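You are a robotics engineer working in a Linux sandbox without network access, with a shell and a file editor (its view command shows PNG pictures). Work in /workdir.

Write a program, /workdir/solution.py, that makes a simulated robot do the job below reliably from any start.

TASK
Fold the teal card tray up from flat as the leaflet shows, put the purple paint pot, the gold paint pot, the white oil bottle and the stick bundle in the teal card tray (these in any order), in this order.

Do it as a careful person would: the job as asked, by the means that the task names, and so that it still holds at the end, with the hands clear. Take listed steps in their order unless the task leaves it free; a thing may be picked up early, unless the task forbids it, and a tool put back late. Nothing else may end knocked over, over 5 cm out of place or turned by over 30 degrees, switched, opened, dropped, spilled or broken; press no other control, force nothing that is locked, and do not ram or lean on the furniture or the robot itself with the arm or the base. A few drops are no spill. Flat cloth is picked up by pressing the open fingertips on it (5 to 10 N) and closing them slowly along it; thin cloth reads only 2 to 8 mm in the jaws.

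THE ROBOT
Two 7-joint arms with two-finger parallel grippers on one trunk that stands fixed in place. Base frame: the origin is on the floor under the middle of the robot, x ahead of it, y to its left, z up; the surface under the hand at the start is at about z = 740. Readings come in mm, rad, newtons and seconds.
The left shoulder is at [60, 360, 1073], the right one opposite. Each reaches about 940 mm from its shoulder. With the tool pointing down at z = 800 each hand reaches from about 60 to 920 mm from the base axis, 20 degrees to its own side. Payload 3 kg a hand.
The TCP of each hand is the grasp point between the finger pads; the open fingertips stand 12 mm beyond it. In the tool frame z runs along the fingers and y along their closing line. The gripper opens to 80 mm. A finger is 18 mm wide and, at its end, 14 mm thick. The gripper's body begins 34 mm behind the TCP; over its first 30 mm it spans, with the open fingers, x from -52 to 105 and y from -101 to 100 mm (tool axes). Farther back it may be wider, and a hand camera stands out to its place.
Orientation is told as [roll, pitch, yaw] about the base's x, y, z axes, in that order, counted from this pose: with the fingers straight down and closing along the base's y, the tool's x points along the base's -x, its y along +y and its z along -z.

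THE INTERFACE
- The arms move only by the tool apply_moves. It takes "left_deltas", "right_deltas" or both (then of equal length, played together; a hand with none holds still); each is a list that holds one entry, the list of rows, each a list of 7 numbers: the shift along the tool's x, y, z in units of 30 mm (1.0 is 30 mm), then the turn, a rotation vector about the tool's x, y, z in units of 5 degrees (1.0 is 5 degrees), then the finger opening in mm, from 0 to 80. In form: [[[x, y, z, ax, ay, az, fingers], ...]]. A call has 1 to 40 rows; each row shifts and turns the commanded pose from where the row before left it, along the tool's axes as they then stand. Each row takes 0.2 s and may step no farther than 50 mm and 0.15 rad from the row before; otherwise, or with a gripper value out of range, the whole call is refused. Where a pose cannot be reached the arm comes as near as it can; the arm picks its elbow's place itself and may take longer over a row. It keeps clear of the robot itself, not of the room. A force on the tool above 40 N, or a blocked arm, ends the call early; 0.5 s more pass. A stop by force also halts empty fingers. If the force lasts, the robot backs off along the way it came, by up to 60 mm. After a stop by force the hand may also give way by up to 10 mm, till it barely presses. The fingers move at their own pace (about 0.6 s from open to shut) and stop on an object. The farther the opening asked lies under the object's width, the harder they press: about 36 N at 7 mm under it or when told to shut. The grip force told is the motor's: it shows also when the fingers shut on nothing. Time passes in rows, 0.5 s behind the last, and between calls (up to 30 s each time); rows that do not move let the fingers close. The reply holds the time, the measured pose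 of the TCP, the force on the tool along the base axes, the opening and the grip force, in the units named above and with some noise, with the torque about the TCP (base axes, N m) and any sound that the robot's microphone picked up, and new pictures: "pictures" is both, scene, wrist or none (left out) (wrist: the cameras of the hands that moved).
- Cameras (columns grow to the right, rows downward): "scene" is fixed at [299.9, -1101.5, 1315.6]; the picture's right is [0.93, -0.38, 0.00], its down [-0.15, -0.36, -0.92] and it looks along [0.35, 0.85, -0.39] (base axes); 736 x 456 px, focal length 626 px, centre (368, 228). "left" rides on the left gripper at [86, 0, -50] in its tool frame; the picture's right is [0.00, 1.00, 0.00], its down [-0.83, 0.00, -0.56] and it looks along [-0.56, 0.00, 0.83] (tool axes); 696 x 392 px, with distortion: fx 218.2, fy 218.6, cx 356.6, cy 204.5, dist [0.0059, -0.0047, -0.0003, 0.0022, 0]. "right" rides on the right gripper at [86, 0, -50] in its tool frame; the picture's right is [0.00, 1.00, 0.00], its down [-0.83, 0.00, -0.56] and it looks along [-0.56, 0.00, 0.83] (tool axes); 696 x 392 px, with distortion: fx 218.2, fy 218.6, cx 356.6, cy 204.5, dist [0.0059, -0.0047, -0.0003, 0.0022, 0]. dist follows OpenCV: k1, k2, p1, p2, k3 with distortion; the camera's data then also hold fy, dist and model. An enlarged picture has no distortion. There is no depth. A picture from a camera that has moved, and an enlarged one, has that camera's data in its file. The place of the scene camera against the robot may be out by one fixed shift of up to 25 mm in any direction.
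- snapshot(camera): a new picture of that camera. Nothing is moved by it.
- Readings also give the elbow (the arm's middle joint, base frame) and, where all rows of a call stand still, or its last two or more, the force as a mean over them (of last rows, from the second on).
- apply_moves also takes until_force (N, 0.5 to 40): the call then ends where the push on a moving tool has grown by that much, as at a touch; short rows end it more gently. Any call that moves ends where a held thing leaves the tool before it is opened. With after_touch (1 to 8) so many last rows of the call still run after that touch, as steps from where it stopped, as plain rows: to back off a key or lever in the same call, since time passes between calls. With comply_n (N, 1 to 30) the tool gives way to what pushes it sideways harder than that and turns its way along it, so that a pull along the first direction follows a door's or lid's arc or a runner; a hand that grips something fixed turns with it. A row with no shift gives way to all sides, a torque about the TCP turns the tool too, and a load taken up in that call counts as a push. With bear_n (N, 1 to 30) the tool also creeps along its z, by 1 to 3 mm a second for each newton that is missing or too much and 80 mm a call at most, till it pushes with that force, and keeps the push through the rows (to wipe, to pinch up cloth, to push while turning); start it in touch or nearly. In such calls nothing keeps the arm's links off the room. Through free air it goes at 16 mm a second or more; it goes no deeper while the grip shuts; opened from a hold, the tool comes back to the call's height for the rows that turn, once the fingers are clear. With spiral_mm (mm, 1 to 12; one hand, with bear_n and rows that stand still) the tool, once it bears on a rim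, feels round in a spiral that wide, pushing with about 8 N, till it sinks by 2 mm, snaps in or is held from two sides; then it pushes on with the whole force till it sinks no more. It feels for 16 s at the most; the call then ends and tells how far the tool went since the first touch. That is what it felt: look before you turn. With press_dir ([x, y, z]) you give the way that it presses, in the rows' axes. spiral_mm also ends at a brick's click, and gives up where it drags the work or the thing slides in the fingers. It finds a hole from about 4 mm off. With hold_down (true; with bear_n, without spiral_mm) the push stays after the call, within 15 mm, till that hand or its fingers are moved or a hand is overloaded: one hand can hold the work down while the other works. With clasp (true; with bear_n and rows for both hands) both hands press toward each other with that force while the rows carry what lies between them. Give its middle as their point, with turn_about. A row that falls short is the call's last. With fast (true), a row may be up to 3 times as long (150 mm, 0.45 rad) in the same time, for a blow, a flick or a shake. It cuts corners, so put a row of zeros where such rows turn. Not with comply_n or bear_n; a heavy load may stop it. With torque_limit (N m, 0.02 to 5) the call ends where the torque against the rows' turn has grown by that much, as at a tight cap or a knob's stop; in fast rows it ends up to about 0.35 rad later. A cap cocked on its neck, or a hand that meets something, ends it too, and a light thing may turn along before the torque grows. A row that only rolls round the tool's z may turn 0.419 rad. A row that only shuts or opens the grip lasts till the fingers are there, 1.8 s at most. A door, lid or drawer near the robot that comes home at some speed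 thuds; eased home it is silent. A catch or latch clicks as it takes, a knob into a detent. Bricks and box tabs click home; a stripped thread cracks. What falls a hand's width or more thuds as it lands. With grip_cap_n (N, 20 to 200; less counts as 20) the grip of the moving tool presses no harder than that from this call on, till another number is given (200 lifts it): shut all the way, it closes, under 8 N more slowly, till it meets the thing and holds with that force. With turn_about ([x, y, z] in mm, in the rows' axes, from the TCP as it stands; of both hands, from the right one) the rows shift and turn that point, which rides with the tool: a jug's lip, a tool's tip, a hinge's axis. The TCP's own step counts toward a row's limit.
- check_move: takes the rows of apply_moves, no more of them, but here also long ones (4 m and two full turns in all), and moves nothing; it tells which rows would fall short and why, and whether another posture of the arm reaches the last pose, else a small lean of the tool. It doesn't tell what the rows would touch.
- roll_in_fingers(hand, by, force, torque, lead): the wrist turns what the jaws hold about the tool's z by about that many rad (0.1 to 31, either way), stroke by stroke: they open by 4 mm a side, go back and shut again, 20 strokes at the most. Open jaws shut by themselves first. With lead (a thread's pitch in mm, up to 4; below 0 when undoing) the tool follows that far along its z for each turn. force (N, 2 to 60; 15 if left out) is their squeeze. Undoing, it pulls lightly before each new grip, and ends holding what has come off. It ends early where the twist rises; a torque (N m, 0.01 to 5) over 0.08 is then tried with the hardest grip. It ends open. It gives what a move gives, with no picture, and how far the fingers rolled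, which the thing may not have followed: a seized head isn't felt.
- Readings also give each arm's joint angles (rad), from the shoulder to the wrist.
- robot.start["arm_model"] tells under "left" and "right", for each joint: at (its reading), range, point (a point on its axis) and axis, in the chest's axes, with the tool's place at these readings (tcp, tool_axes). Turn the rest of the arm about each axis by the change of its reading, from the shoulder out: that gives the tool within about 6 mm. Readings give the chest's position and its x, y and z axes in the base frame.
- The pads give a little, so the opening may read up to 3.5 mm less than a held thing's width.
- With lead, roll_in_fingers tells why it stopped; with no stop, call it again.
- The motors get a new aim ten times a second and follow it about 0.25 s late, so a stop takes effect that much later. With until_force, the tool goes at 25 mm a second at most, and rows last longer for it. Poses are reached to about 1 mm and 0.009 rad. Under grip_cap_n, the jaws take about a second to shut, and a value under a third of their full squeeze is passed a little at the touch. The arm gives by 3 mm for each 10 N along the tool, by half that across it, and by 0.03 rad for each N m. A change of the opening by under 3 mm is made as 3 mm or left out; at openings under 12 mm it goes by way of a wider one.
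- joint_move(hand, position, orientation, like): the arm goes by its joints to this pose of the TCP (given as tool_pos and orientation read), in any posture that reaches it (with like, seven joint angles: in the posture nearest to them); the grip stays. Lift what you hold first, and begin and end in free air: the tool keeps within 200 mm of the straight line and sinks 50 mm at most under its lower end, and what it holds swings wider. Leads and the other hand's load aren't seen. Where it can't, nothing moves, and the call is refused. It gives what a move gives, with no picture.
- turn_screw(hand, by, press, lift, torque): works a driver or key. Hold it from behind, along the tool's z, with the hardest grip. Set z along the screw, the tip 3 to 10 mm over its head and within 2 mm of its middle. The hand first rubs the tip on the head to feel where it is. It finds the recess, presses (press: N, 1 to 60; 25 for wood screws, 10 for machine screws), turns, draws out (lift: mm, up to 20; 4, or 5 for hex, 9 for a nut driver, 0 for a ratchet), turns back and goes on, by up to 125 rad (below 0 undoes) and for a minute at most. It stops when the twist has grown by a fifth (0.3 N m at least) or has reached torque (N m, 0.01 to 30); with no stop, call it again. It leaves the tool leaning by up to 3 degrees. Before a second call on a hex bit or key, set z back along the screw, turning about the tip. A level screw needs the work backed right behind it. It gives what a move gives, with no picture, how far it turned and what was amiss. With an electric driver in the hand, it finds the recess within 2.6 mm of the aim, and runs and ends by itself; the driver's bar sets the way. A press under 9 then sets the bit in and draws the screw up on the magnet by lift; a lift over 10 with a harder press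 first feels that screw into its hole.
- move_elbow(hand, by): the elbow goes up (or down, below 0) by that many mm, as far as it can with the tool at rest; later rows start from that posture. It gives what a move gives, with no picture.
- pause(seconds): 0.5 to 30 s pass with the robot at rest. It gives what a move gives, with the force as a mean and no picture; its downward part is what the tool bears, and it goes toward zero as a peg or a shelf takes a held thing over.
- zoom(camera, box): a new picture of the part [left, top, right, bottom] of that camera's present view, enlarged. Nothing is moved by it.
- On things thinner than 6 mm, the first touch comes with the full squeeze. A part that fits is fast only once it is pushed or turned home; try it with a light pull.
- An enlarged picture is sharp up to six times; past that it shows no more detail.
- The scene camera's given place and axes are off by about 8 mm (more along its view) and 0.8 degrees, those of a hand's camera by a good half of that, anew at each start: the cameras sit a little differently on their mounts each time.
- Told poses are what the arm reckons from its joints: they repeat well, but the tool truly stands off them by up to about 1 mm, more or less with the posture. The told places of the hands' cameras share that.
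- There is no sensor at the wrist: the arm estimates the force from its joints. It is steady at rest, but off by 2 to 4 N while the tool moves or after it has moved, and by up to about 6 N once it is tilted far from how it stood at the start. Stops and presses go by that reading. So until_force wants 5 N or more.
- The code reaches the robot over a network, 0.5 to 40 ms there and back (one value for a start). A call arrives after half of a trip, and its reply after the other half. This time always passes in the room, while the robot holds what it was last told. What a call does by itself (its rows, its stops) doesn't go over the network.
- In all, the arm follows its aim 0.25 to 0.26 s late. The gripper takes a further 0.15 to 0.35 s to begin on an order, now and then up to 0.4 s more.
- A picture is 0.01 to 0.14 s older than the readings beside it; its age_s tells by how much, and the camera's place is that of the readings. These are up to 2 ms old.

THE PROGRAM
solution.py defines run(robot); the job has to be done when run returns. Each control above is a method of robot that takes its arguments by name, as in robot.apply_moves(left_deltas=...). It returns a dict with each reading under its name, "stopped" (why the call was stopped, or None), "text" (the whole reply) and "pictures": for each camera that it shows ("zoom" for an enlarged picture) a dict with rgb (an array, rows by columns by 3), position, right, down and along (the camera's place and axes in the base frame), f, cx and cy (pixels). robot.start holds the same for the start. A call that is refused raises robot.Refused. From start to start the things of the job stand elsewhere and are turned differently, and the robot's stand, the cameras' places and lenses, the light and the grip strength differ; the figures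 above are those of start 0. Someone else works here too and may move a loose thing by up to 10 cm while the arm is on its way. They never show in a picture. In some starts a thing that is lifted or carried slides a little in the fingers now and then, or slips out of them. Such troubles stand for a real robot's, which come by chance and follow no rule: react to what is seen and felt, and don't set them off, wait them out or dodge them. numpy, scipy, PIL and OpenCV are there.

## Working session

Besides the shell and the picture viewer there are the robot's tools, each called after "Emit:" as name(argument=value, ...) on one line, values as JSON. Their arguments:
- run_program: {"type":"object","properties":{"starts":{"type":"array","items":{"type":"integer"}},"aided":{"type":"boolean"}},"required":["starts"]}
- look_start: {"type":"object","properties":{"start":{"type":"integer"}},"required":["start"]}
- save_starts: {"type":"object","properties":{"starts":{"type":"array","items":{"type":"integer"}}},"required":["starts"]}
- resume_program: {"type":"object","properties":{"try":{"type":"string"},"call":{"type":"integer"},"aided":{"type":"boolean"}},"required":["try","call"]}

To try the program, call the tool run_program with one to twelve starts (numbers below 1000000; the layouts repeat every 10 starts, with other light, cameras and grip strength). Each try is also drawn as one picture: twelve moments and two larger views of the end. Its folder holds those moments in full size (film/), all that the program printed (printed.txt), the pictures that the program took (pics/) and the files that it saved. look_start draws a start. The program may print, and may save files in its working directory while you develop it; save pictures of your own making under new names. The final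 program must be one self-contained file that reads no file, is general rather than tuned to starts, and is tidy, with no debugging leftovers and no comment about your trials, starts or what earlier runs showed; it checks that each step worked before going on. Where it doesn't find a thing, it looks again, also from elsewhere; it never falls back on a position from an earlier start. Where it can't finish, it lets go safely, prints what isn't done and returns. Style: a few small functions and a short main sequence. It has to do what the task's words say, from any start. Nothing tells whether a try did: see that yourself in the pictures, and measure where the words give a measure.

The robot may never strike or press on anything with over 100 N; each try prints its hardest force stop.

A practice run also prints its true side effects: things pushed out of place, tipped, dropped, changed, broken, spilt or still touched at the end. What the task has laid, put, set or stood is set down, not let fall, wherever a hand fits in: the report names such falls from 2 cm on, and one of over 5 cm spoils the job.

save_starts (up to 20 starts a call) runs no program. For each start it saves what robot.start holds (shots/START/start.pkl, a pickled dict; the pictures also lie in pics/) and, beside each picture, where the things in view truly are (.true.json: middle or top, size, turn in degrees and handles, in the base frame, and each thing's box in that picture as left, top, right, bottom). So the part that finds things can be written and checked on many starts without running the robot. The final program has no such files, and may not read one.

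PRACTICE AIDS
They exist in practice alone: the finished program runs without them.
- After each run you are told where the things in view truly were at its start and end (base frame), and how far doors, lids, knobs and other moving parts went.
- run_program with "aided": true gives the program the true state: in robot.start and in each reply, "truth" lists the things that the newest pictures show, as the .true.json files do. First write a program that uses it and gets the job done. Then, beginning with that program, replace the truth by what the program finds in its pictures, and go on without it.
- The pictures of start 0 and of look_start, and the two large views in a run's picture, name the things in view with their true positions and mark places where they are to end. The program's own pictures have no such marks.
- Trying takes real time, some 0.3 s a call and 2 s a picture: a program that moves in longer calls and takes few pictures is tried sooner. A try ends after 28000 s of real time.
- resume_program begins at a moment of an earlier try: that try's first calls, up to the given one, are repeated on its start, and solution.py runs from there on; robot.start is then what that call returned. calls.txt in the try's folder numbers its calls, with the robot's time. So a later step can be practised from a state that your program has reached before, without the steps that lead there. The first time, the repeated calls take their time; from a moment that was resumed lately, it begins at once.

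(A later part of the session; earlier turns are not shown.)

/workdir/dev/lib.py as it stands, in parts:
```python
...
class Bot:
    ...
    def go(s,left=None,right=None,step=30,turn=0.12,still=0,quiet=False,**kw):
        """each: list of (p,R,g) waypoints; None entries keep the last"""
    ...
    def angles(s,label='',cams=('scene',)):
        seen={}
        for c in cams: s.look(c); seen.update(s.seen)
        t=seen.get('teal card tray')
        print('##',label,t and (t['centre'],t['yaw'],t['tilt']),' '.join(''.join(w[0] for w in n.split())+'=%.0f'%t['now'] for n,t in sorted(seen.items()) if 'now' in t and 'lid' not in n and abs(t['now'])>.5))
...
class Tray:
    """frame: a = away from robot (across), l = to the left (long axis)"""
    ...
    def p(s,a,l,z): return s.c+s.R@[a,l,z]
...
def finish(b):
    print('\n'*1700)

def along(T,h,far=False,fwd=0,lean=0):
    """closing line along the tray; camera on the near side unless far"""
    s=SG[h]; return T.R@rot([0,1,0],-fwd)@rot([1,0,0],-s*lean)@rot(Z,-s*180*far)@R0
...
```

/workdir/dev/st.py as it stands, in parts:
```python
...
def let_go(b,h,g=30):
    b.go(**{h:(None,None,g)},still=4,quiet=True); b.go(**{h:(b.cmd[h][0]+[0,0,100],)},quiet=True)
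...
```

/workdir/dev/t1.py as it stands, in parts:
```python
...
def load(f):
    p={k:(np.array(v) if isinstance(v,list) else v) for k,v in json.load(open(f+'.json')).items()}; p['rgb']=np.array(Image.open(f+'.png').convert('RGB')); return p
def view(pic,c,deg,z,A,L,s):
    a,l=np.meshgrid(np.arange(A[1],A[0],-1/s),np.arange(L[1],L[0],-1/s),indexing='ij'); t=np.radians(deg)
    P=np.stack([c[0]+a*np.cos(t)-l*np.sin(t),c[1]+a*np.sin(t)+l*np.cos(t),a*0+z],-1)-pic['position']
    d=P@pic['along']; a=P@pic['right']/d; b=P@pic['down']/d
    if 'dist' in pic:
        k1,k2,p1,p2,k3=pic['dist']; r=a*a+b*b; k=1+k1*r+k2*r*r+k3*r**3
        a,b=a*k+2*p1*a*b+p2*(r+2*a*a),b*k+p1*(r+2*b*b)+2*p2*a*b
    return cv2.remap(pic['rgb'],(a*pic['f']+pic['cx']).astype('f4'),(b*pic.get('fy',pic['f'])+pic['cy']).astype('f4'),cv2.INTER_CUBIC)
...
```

Emit:
resume_program(try="runs/021_start7", call=147, aided=true)

```text
start 7: the program ran to its end; ended at 357 s after 27 calls; force stops 0; side effects: none; picture: runs/023_start7/film.png
truly, at the start (base frame, mm): teal card tray middle [718.0, -61.0, 741.0], turned -93.0 degrees; purple paint pot middle [702.0, 305.0, 771.0], turned -99.0 degrees; teal card tray inside top [722.0, -61.0, 743.0], turned -93.0 degrees; gold paint pot middle [811.0, 288.0, 771.0], turned -99.0 degrees; white oil bottle middle [686.0, -358.0, 781.0], turned -81.0 degrees; stick bundle middle [819.0, -336.0, 759.0], turned 9.0 degrees; teal card tray left inner wall middle [728.0, 123.0, 741.0], turned to 0.0 degrees (shut 90.0, open 0.0); teal card tray left front ear middle [638.0, 65.0, 741.0], turned to 0.0 degrees (shut 90.0, open 0.0); pot board middle [752.0, 297.0, 744.0], turned -99.0 degrees; teal card tray left wall top middle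 [726.0, 93.0, 741.0], turned to 0.0 degrees (shut 90.0, open 0.0); teal card tray left outer wall middle [724.0, 64.0, 741.0], turned to 0.0 degrees (shut 90.0, open 0.0); teal card tray right front ear middle [624.0, -178.0, 741.0], turned to 0.0 degrees (shut 90.0, open 0.0); teal card tray left back ear middle [811.0, 56.0, 741.0], turned to 0.0 degrees (shut 90.0, open 0.0); teal card tray right inner wall middle [707.0, -245.0, 741.0], turned to 0.0 degrees (shut 90.0, open 0.0); teal card tray right wall top middle [709.0, -216.0, 741.0], turned to 0.0 degrees (shut 90.0, open 0.0); teal card tray front wall middle [629.0, -56.0, 741.0], turned to 0.0 degrees (shut 90.0, open 0.0)
truly, at the end (base frame, mm): teal card tray middle [594.0, -44.0, 741.0], turned 89.0 degrees; purple paint pot middle [702.0, 305.0, 771.0], turned -99.0 degrees; teal card tray inside top [590.0, -44.0, 743.0], turned 89.0 degrees; gold paint pot middle [811.0, 288.0, 771.0], turned -99.0 degrees; white oil bottle middle [686.0, -358.0, 781.0], turned -81.0 degrees; stick bundle middle [819.0, -336.0, 759.0], turned 9.0 degrees; teal card tray right inner wall middle [596.0, 61.0, 797.0], turned to 60.6 degrees (shut 90.0, open 0.0); teal card tray right wall top middle [596.0, 87.0, 786.0], turned to 52.1 degrees (shut 90.0, open 0.0); teal card tray right front ear middle [633.0, 50.0, 770.0], turned to 90.5 degrees (shut 90.0, open 0.0); teal card tray right back ear middle [558.0, 51.0, 769.0], turned to 90.2 degrees (shut 90.0, open 0.0); teal card tray right outer wall middle [596.0, 71.0, 762.0], turned to 51.1 degrees (shut 90.0, open 0.0); teal card tray left front ear middle [630.0, -138.0, 770.0], turned to 93.4 degrees (shut 90.0, open 0.0); teal card tray front wall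 middle [659.0, -45.0, 768.0], turned to 83.2 degrees (shut 90.0, open 0.0); teal card tray left back ear middle [555.0, -137.0, 769.0], turned to 92.6 degrees (shut 90.0, open 0.0); teal card tray back wall middle [530.0, -43.0, 768.0], turned to 84.0 degrees (shut 90.0, open 0.0); teal card tray left outer wall middle [592.0, -169.0, 742.0], turned to 0.6 degrees (shut 90.0, open 0.0)
truly, parts that move: teal card tray left inner wall turns from 90 (shut) to 0 (open) degrees: 0 at the start, 0 to 0 on the way, -0 at the end; teal card tray left front ear turns from 90 (shut) to 0 (open) degrees: 0 at the start, 0 to 93.5 on the way, 93.4 at the end; teal card tray left wall top turns from 90 (shut) to 0 (open) degrees: 0 at the start, 0 to 0.1 on the way, 0.1 at the end; teal card tray left outer wall turns from 90 (shut) to 0 (open) degrees: 0 at the start, 0 to 0.7 on the way, 0.6 at the end; teal card tray right front ear turns from 90 (shut) to 0 (open) degrees: 0 at the start, 0 to 90.5 on the way, 90.5 at the end; teal card tray left back ear turns from 90 (shut) to 0 (open) degrees: 0 at the start, 0 to 92.6 on the way, 92.6 at the end; teal card tray right inner wall turns from 90 (shut) to 0 (open) degrees: 0 at the start, 0 to 110.4 on the way, 60.6 at the end; teal card tray right wall top turns from 90 (shut) to 0 (open) degrees: 0 at the start, 0 to 71.9 on the way, 52.1 at the end
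 ([594.0, -44.0, 742.0], 89.0, 0) bw=86 fw=90 lbe=93 lfe=94 low=1 rbe=92 riw=70 row=54 rwt=51
  l t338 p[596.5  49.9 807.2] err[ 0.3 -4.1 11.2] F[-8.   1.2 27.2] w0.0  
## press 44 ([594.0, -44.0, 742.0], 89.0, 0) bw=86 fw=90 lbe=93 lfe=94 low=1 rbe=97 riw=71 row=54 rwt=50
  l t339 p[596.   53.9 817.4] err[-0.2 -0.1 -2.6] F[-1.2 -1.8 -0.8] w0.0  
## up ([594.0, -44.0, 742.0], 89.0, 0) bw=84 fw=90 lbe=93 lfe=93 low=1 rbe=92 riw=61 row=51 rwt=51
  l t342 p[596.3  49.5 807.6] err[ 0.1 -4.5  8.6] F[-6.5 -3.1 20.9] w0.0  
  l t354 p[596.7  54.  857.2] err[ 0.5  0.  -2.8] F[-1.   1.6 -1.2] w0.0  
## up ([594.0, -44.0, 742.0], 89.0, 0) fw=90 lbe=93 lfe=93 low=1 rbe=90 riw=61 row=51 rwt=52
## free ([594.0, -44.0, 741.0], 89.0, 0) bw=84 fw=83 lbe=93 lfe=93 low=1 rbe=90 rfe=90 riw=61 row=51 rwt=52
```

```bash
cd /workdir; dev/pr | head -14 | cut -c1-260
```

```text
## s ([595.0, -44.0, 742.0], 89.0, 0) bw=85 fw=90 lbe=93 lfe=94 low=1 rbe=90 riw=110 row=90 rwt=70
  l t326 p[595.2  50.9 772.7] err[-0.3  0.1  0. ] F[ 0.1 -1.5  0.3] w24.4  
  l t327 p[596.1  50.7 822.8] err[-0.   0.2 -2.2] F[ 0.2  0.9 -0.8] w24.2  
## open ([594.0, -44.0, 742.0], 89.0, 0) bw=84 fw=90 lbe=93 lfe=94 low=1 rbe=87 riw=60 row=52 rwt=56
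  l t329 p[596.1  53.9 812.8] err[-0.1 -0.1 -2.2] F[0.2 0.5 0.1] w0.0  
  l t330 p[596.3  52.3 809.9] err[ 0.1 -1.7  0.9] F[-2.1  0.3  6.5] w0.0  
## press 57 ([594.0, -44.0, 741.0], 89.0, 0) bw=84 fw=90 lbe=93 lfe=94 low=1 rbe=89 riw=62 row=51 rwt=58
  l t332 p[596.5  51.8 809.3] err[ 0.3 -2.2  2.3] F[-2.6 -0.2  9. ] w0.0  
## press 55 ([594.0, -44.0, 742.0], 89.0, 0) bw=85 fw=90 lbe=93 lfe=94 low=1 rbe=90 riw=63 row=52 rwt=56
  l t333 p[596.4  51.3 808.3] err[ 0.2 -2.7  3.3] F[-2.8 -0.9 10.5] w0.0  
## press 53 ([594.0, -44.0, 742.0], 89.0, 0) bw=85 fw=90 lbe=93 lfe=94 low=1 rbe=91 riw=66 row=53 rwt=55
  l t335 p[596.5  51.2 807.7] err[ 0.3 -2.8  5.7] F[-4.2 -1.  15.6] w0.0  
## press 50 ([594.0, -44.0, 742.0], 89.0, 0) bw=86 fw=90 lbe=93 lfe=94 low=1 rbe=92 riw=67 row=53 rwt=54
  l t336 p[596.5  51.  807.4] err[ 0.3 -3.   8.4] F[-6.7  1.3 22.8] w0.0  
```

```bash
cd /workdir/dev; cat > e13.py <<'E'
def run(robot):
    b=Bot(robot); h='left'; b.g['right']=0; b.g[h]=0; b.angles('s',(h,)); T=Tray([594.5,-44],-1); s=1
    for z in (30,27,24):
        b.go(left=(T.p(0,95,z),),step=1,still=6); b.angles(f'z {z}',(h,))
    b.go(left=(T.p(0,95,27),along(T,h,lean=-10)),turn=.03,still=3); b.angles(f'lean',(h,))
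    b.go(left=(T.p(0,95,28),along(T,h)),turn=.03,still=3); b.angles(f'back',(h,))
    b.go(left=(None,None,24),still=4,quiet=True); b.go(left=(T.p(0,94.5,85),),quiet=True); b.angles('open',(h,))
    b.go(left=(T.p(0,98,75),None,0),still=4,quiet=True)
    for z in (55,51,47):
        r=b.go(left=(T.p(0,98,z+12),),step=2,still=3); b.angles(f'press {z}',(h,))
    b.go(left=(T.p(0,98,80),),still=3,quiet=True); b.angles('up',(h,))
    b.go(left=(T.p(0,98,47+12),),step=3,still=3,quiet=True); robot.pause(seconds=10)
    b.go(left=(T.p(0,98,120),),still=3,quiet=True); b.angles('up',(h,))
    let_go(b,'right'); robot.pause(seconds=30); b.angles('free',(h,'right'))
    finish(b)
E
./mk lib.py st.py e13.py
```

```text
(no output)
```

Emit:
resume_program(try="runs/021_start7", call=147, aided=true)

```text
start 7: the program ran to its end; ended at 395 s after 32 calls; force stops 0; side effects: none; picture: runs/024_start7/film.png
truly, at the start (base frame, mm): teal card tray middle [718.0, -61.0, 741.0], turned -93.0 degrees; purple paint pot middle [702.0, 305.0, 771.0], turned -99.0 degrees; teal card tray inside top [722.0, -61.0, 743.0], turned -93.0 degrees; gold paint pot middle [811.0, 288.0, 771.0], turned -99.0 degrees; white oil bottle middle [686.0, -358.0, 781.0], turned -81.0 degrees; stick bundle middle [819.0, -336.0, 759.0], turned 9.0 degrees; teal card tray left inner wall middle [728.0, 123.0, 741.0], turned to 0.0 degrees (shut 90.0, open 0.0); teal card tray left front ear middle [638.0, 65.0, 741.0], turned to 0.0 degrees (shut 90.0, open 0.0); pot board middle [752.0, 297.0, 744.0], turned -99.0 degrees; teal card tray left wall top middle [726.0, 93.0, 741.0], turned to 0.0 degrees (shut 90.0, open 0.0); teal card tray left outer wall middle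 [724.0, 64.0, 741.0], turned to 0.0 degrees (shut 90.0, open 0.0); teal card tray right front ear middle [624.0, -178.0, 741.0], turned to 0.0 degrees (shut 90.0, open 0.0); teal card tray left back ear middle [811.0, 56.0, 741.0], turned to 0.0 degrees (shut 90.0, open 0.0); teal card tray right inner wall middle [707.0, -245.0, 741.0], turned to 0.0 degrees (shut 90.0, open 0.0); teal card tray right wall top middle [709.0, -216.0, 741.0], turned to 0.0 degrees (shut 90.0, open 0.0); teal card tray front wall middle [629.0, -56.0, 741.0], turned to 0.0 degrees (shut 90.0, open 0.0)
truly, at the end (base frame, mm): teal card tray middle [594.0, -44.0, 741.0], turned 89.0 degrees; purple paint pot middle [702.0, 305.0, 771.0], turned -99.0 degrees; teal card tray inside top [590.0, -44.0, 743.0], turned 89.0 degrees; gold paint pot middle [811.0, 288.0, 771.0], turned -99.0 degrees; white oil bottle middle [686.0, -358.0, 781.0], turned -81.0 degrees; stick bundle middle [819.0, -336.0, 759.0], turned 9.0 degrees; teal card tray right wall top middle [596.0, 51.0, 795.0], turned to 86.3 degrees (shut 90.0, open 0.0); teal card tray right inner wall middle [596.0, 47.0, 769.0], turned to 93.0 degrees (shut 90.0, open 0.0); teal card tray right outer wall middle [596.0, 55.0, 768.0], turned to 89.5 degrees (shut 90.0, open 0.0); teal card tray right back ear middle [561.0, 52.0, 768.0], turned to 89.5 degrees (shut 90.0, open 0.0); teal card tray right front ear middle [630.0, 51.0, 767.0], turned to 89.5 degrees (shut 90.0, open 0.0); teal card tray left front ear middle [627.0, -138.0, 767.0], turned to 93.4 degrees (shut 90.0, open 0.0); teal card tray front wall middle [656.0, -45.0, 768.0], turned to 90.1 degrees (shut 90.0, open 0.0); teal card tray left back ear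 middle [557.0, -137.0, 768.0], turned to 92.6 degrees (shut 90.0, open 0.0); teal card tray back wall middle [532.0, -43.0, 768.0], turned to 87.9 degrees (shut 90.0, open 0.0); teal card tray left outer wall middle [592.0, -169.0, 742.0], turned to 0.6 degrees (shut 90.0, open 0.0)
truly, parts that move: teal card tray left inner wall turns from 90 (shut) to 0 (open) degrees: 0 at the start, 0 to 0 on the way, -0 at the end; teal card tray left front ear turns from 90 (shut) to 0 (open) degrees: 0 at the start, 0 to 93.5 on the way, 93.4 at the end; teal card tray left wall top turns from 90 (shut) to 0 (open) degrees: 0 at the start, 0 to 0.1 on the way, 0.1 at the end; teal card tray left outer wall turns from 90 (shut) to 0 (open) degrees: 0 at the start, 0 to 0.7 on the way, 0.6 at the end; teal card tray right front ear turns from 90 (shut) to 0 (open) degrees: 0 at the start, 0 to 89.5 on the way, 89.5 at the end; teal card tray left back ear turns from 90 (shut) to 0 (open) degrees: 0 at the start, 0 to 92.6 on the way, 92.6 at the end; teal card tray right inner wall turns from 90 (shut) to 0 (open) degrees: 0 at the start, 0 to 110.4 on the way, 93 at the end; teal card tray right wall top turns from 90 (shut) to 0 (open) degrees: 0 at the start, 0 to 86.4 on the way, 86.3 at the end
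.3  1.5] F[-3.3  0.2  8.2] w0.0  
## press 55 ([594.0, -44.0, 742.0], 89.0, 0) bw=88 fw=90 lbe=93 lfe=94 low=1 rbe=90 riw=98 row=90 rwt=81
  l t344 p[596.7  52.5 808.4] err[ 0.5 -1.5  5.4] F[-4.5 -0.4 14.6] w0.0  
## press 51 ([594.0, -44.0, 742.0], 89.0, 0) bw=88 fw=90 lbe=93 lfe=94 low=1 rbe=90 riw=98 row=90 rwt=81
  l t345 p[596.9  52.2 808. ] err[ 0.7 -1.8  9. ] F[-7.8  1.6 23.4] w0.0  
## press 47 ([594.0, -44.0, 742.0], 89.0, 0) bw=88 fw=90 lbe=93 lfe=94 low=1 rbe=90 riw=94 row=90 rwt=86
## up ([594.0, -44.0, 742.0], 89.0, 0) bw=88 fw=90 lbe=93 lfe=94 low=1 rbe=90 riw=93 row=90 rwt=86
## up ([594.0, -44.0, 742.0], 89.0, 0) fw=90 lbe=93 lfe=93 low=1 rbe=90 riw=93 row=90 rwt=86
## free ([594.0, -44.0, 741.0], 89.0, 0) bw=88 fw=90 lbe=93 lfe=93 low=1 rbe=90 rfe=90 riw=93 row=90 rwt=86
```

```bash
cd /workdir; dev/pr | head -21 | cut -c1-260
```

```text
## s ([595.0, -44.0, 742.0], 89.0, 0) bw=85 fw=90 lbe=93 lfe=94 low=1 rbe=90 riw=110 row=90 rwt=70
  l t326 p[595.7  50.7 772.6] err[-0.5 -0.3  2.6] F[-5.1  1.6 13.8] w9.2  
## z 30 ([595.0, -44.0, 742.0], 89.0, 0) bw=85 fw=90 lbe=93 lfe=94 low=1 rbe=90 riw=110 row=90 rwt=70
  l t328 p[596.   50.5 772.5] err[-0.2 -0.5  5.5] F[-6.7  2.4 17.8] w9.2  
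## z 27 ([595.0, -44.0, 742.0], 89.0, 0) bw=85 fw=90 lbe=93 lfe=94 low=1 rbe=90 riw=110 row=90 rwt=70
  l t331 p[596.5  50.5 772.2] err[ 0.3 -0.5  8.2] F[-8.7  4.2 24.2] w9.2  
## z 24 ([595.0, -44.0, 742.0], 89.0, 0) bw=85 fw=90 lbe=93 lfe=94 low=1 rbe=90 riw=109 row=90 rwt=71
  l t333 p[596.7  50.1 771.4] err[ 0.5 -0.9  4.4] F[-4.7  1.5 16.2] w11.2  heard: click, click
## lean ([595.0, -44.0, 741.0], 89.0, 0) bw=85 fw=90 lbe=93 lfe=94 low=1 rbe=90 riw=100 row=90 rwt=81
  l t335 p[596.6  50.5 770.8] err[ 0.4 -0.5  2.8] F[-3.2  1.   9.8] w9.2  
## back ([595.0, -44.0, 742.0], 89.0, 0) bw=87 fw=90 lbe=93 lfe=94 low=1 rbe=90 riw=100 row=90 rwt=81
## open ([594.0, -44.0, 742.0], 89.0, 0) bw=88 fw=90 lbe=93 lfe=94 low=1 rbe=90 riw=98 row=90 rwt=81
  l t342 p[596.6  52.7 808.5] err[ 0.4 -1.3  1.5] F[-3.3  0.2  8.2] w0.0  
## press 55 ([594.0, -44.0, 742.0], 89.0, 0) bw=88 fw=90 lbe=93 lfe=94 low=1 rbe=90 riw=98 row=90 rwt=81
  l t344 p[596.7  52.5 808.4] err[ 0.5 -1.5  5.4] F[-4.5 -0.4 14.6] w0.0  
## press 51 ([594.0, -44.0, 742.0], 89.0, 0) bw=88 fw=90 lbe=93 lfe=94 low=1 rbe=90 riw=98 row=90 rwt=81
  l t345 p[596.9  52.2 808. ] err[ 0.7 -1.8  9. ] F[-7.8  1.6 23.4] w0.0  
## press 47 ([594.0, -44.0, 742.0], 89.0, 0) bw=88 fw=90 lbe=93 lfe=94 low=1 rbe=90 riw=94 row=90 rwt=86
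## up ([594.0, -44.0, 742.0], 89.0, 0) bw=88 fw=90 lbe=93 lfe=94 low=1 rbe=90 riw=93 row=90 rwt=86
## up ([594.0, -44.0, 742.0], 89.0, 0) fw=90 lbe=93 lfe=93 low=1 rbe=90 riw=93 row=90 rwt=86
## free ([594.0, -44.0, 741.0], 89.0, 0) bw=88 fw=90 lbe=93 lfe=93 low=1 rbe=90 rfe=90 riw=93 row=90 rwt=86
```

Emit:
save_starts(starts=[110,111,112,113,114,115,116,117,118,119,220,221,222,223,224,225,226,227,228,229])

```text
shots/110: start.pkl, pics/000_scene.true.json, pics/000_right.true.json, pics/000_left.true.json
shots/111: start.pkl, pics/000_scene.true.json, pics/000_right.true.json, pics/000_left.true.json
shots/112: start.pkl, pics/000_scene.true.json, pics/000_right.true.json, pics/000_left.true.json
shots/113: start.pkl, pics/000_scene.true.json, pics/000_right.true.json, pics/000_left.true.json
shots/114: start.pkl, pics/000_scene.true.json, pics/000_right.true.json, pics/000_left.true.json
shots/115: start.pkl, pics/000_scene.true.json, pics/000_right.true.json, pics/000_left.true.json
shots/116: start.pkl, pics/000_scene.true.json, pics/000_right.true.json, pics/000_left.true.json
shots/117: start.pkl, pics/000_scene.true.json, pics/000_right.true.json, pics/000_left.true.json
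shots/118: start.pkl, pics/000_scene.true.json, pics/000_right.true.json, pics/000_left.true.json
shots/119: start.pkl, pics/000_scene.true.json, pics/000_right.true.json, pics/000_left.true.json
shots/220: start.pkl, pics/000_scene.true.json, pics/000_right.true.json, pics/000_left.true.json
shots/221: start.pkl, pics/000_scene.true.json, pics/000_right.true.json, pics/000_left.true.json
shots/222: start.pkl, pics/000_scene.true.json, pics/000_right.true.json, pics/000_left.true.json
shots/223: start.pkl, pics/000_scene.true.json, pics/000_right.true.json, pics/000_left.true.json
shots/224: start.pkl, pics/000_scene.true.json, pics/000_right.true.json, pics/000_left.true.json
shots/225: start.pkl, pics/000_scene.true.json, pics/000_right.true.json, pics/000_left.true.json
shots/226: start.pkl, pics/000_scene.true.json, pics/000_right.true.json, pics/000_left.true.json
shots/227: start.pkl, pics/000_scene.true.json, pics/000_right.true.json, pics/000_left.true.json
shots/228: start.pkl, pics/000_scene.true.json, pics/000_right.true.json, pics/000_left.true.json
shots/229: start.pkl, pics/000_scene.true.json, pics/000_right.true.json, pics/000_left.true.json
```

```bash
cd /workdir/dev; cat > t3.py <<'E'
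from t1 import *
import glob,pickle
ims=[]; names=set()
for k in list(range(110,120))+list(range(220,230)):
    S=pickle.load(open(f'../shots/{k}/start.pkl','rb')); t={}
    for c in('scene','left','right'):
        t.update({x['name']:x for x in json.load(open(f'../shots/{k}/pics/000_{c}.true.json'))['things']})
    names|=set(t)
    print(k,np.round(S['left_tool_pos']),np.round(S['left_orientation'],1),np.round(S['right_tool_pos']),np.round(S['right_orientation'],1),[(t[n]['centre'],t[n]['size']) for n in('teal card tray',) if n in t])
    p=load(f'/workdir/shots/{k}/pics/000_left'); ims.append(view(p,(0,0),0,740,(450,1000),(-550,550),0.35))
print(names)
Image.fromarray(np.vstack([np.hstack(ims[i:i+4]) for i in range(0,20,4)])).save('/workdir/pics/a.png')
E
python3 t3.py
```

```text
110 [ 595.  231. 1029.] [ 0.  0. -0.] [ 599. -211.  990.] [ 0.  0. -0.] [([717.0, -1.0, 741.0], [196.0, 123.0, 3.0])]
111 [ 542.  236. 1031.] [-0.  0.  0.] [ 577. -295. 1082.] [ 0. -0. -0.] [([745.0, -54.0, 741.0], [196.0, 123.0, 3.0])]
112 [ 499.  228. 1082.] [0. 0. 0.] [ 582. -328. 1011.] [0. 0. 0.] [([696.0, -51.0, 741.0], [196.0, 123.0, 3.0])]
113 [ 538.  264. 1013.] [0. 0. 0.] [ 475. -224. 1046.] [0. 0. 0.] [([766.0, 4.0, 741.0], [196.0, 123.0, 3.0])]
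114 [609. 165. 976.] [ 0. -0. -0.] [ 459. -271. 1020.] [0. 0. 0.] [([730.0, -63.0, 741.0], [196.0, 123.0, 3.0])]
115 [ 521.  245. 1032.] [0. 0. 0.] [ 602. -317. 1004.] [0. 0. 0.] [([726.0, 32.0, 741.0], [196.0, 123.0, 3.0])]
116 [586. 274. 976.] [0. 0. 0.] [ 626. -298. 1060.] [0. 0. 0.] [([733.0, 10.0, 741.0], [196.0, 123.0, 3.0])]
117 [ 620.  270. 1070.] [0. 0. 0.] [ 545. -282. 1068.] [0. 0. 0.] [([718.0, -61.0, 741.0], [196.0, 123.0, 3.0])]
118 [ 657.  206. 1059.] [0. 0. 0.] [ 576. -391. 1048.] [0. 0. 0.] [([738.0, -124.0, 741.0], [196.0, 123.0, 3.0])]
119 [ 529.  239. 1082.] [0. 0. 0.] [ 597. -318. 1018.] [0. 0. 0.] [([736.0, -86.0, 741.0], [196.0, 123.0, 3.0])]
220 [ 583.  188. 1054.] [ 0.  0. -0.] [ 537. -254. 1062.] [0. 0. 0.] [([717.0, -1.0, 741.0], [196.0, 123.0, 3.0])]
221 [ 593.  258. 1001.] [0. 0. 0.] [ 559. -268. 1081.] [0. 0. 0.] [([745.0, -54.0, 741.0], [196.0, 123.0, 3.0])]
222 [ 641.  210. 1052.] [0. 0. 0.] [ 524. -226. 1075.] [0. 0. 0.] [([696.0, -51.0, 741.0], [196.0, 123.0, 3.0])]
223 [ 614.  288. 1059.] [0. 0. 0.] [ 448. -257. 1057.] [0. 0. 0.] [([766.0, 4.0, 741.0], [196.0, 123.0, 3.0])]
224 [ 512.  239. 1008.] [0. 0. 0.] [ 500. -291.  976.] [0. 0. 0.] [([730.0, -63.0, 741.0], [196.0, 123.0, 3.0])]
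225 [ 532.  162. 1044.] [0. 0. 0.] [ 604. -202.  991.] [0. 0. 0.] [([726.0, 32.0, 741.0], [196.0, 123.0, 3.0])]
226 [ 533.  184. 1031.] [0. 0. 0.] [ 499. -163. 1008.] [0. 0. 0.] [([733.0, 10.0, 741.0], [196.0, 123.0, 3.0])]
227 [ 614.  262. 1000.] [0. 0. 0.] [ 572. -290.  977.] [0. 0. 0.] [([718.0, -61.0, 741.0], [196.0, 123.0, 3.0])]
228 [ 600.  172. 1028.] [ 0.  0. -0.] [ 582. -285. 1008.] [0. 0. 0.] [([738.0, -124.0, 741.0], [196.0, 123.0, 3.0])]
229 [620. 214. 978.] [0. 0. 0.] [ 588. -265. 1052.] [-0. -0.  0.] [([736.0, -86.0, 741.0], [196.0, 123.0, 3.0])]
{'teal card tray right outer wall', 'teal card tray', 'teal card tray front wall', 'teal card tray left wall top', 'teal card tray left back ear', 'teal card tray right inner wall', 'teal card tray right front ear', 'stick bundle', 'purple paint pot', 'pot board', 'teal card tray right back ear', 'teal card tray left outer wall', 'teal card tray left inner wall', 'teal card tray left front ear', 'teal card tray back wall', 'white oil bottle', 'teal card tray inside', 'gold paint pot', 'teal card tray right wall top', 'sundries board'}
```

View /workdir/pics/a.png

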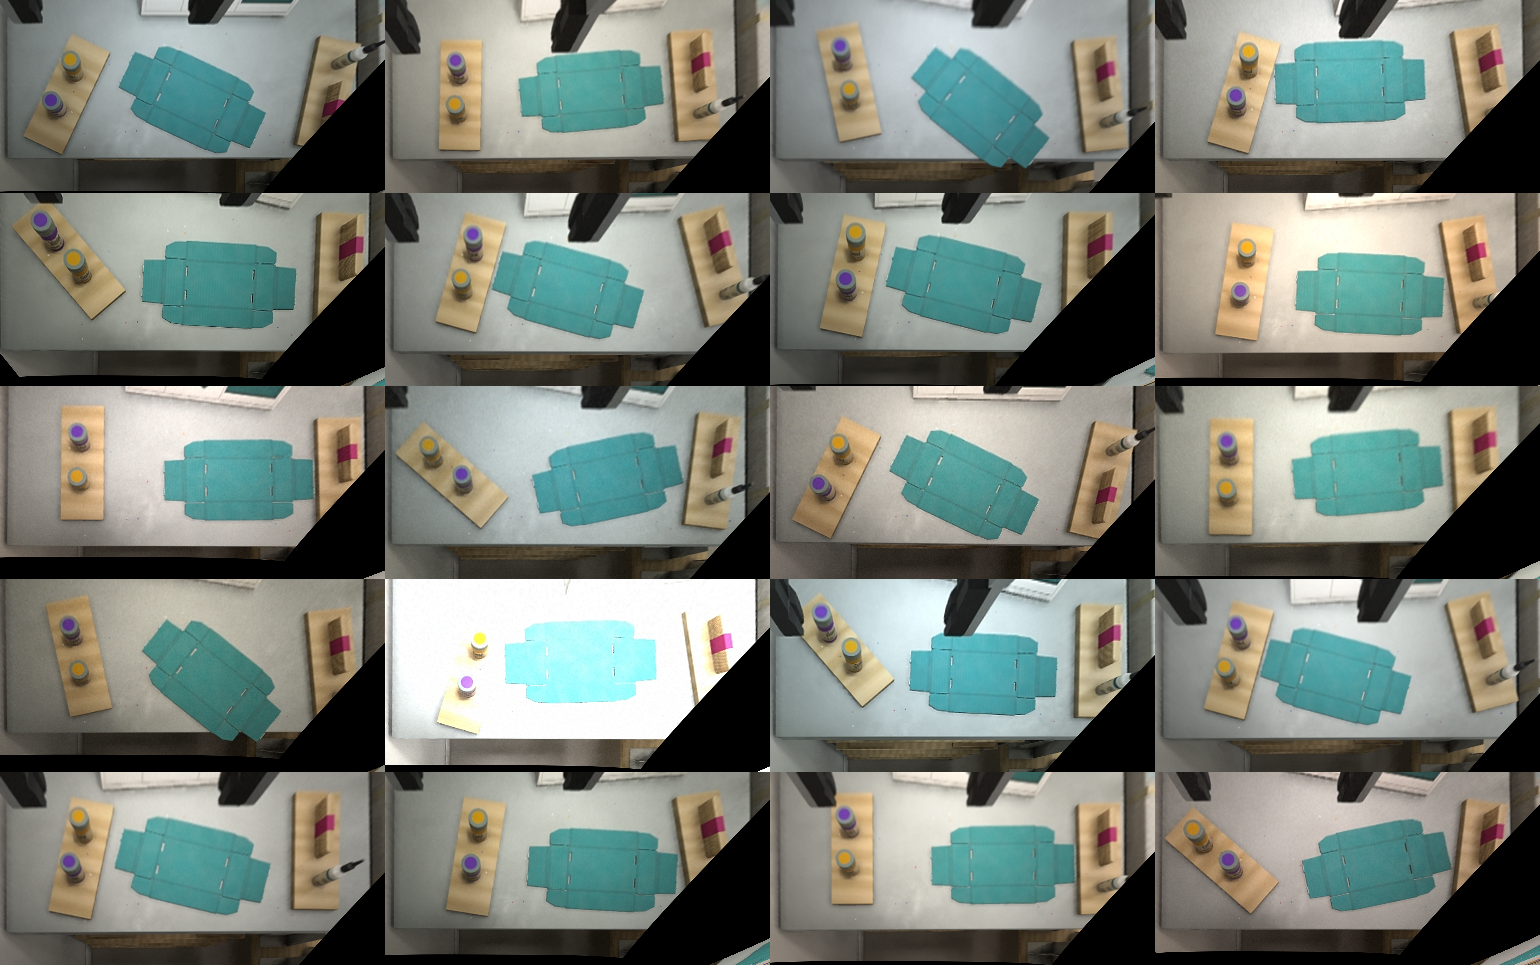

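```bash
cd /workdir/dev; cat > t4.py <<'E'
from t1 import *
import glob
ks=list(range(10))+list(range(110,120))+list(range(220,230))
for k in ks: print(k,[int(np.median(load(f'/workdir/shots/{k}/pics/000_{c}')['rgb'][200:300,150:550])) for c in('left','right')],end='; ')
ims=[load(f'/workdir/shots/{k}/pics/000_{c}')['rgb'] for k in(223,222,224) for c in('left','right')]
Image.fromarray(np.vstack([np.hstack(ims[i:i+2]) for i in range(0,6,2)])).save('/workdir/pics/a.png')
E
python3 t4.py
```

```text
0 [134, 146]; 1 [162, 159]; 2 [159, 160]; 3 [150, 137]; 4 [139, 155]; 5 [154, 152]; 6 [140, 105]; 7 [167, 172]; 8 [161, 165]; 9 [168, 143]; 110 [135, 171]; 111 [154, 173]; 112 [152, 147]; 113 [157, 210]; 114 [140, 131]; 115 [146, 168]; 116 [133, 148]; 117 [177, 149]; 118 [162, 163]; 119 [149, 156]; 220 [157, 156]; 221 [165, 140]; 222 [134, 150]; 223 [254, 175]; 224 [167, 126]; 225 [155, 140]; 226 [144, 162]; 227 [139, 162]; 228 [161, 179]; 229 [148, 147]; 
```

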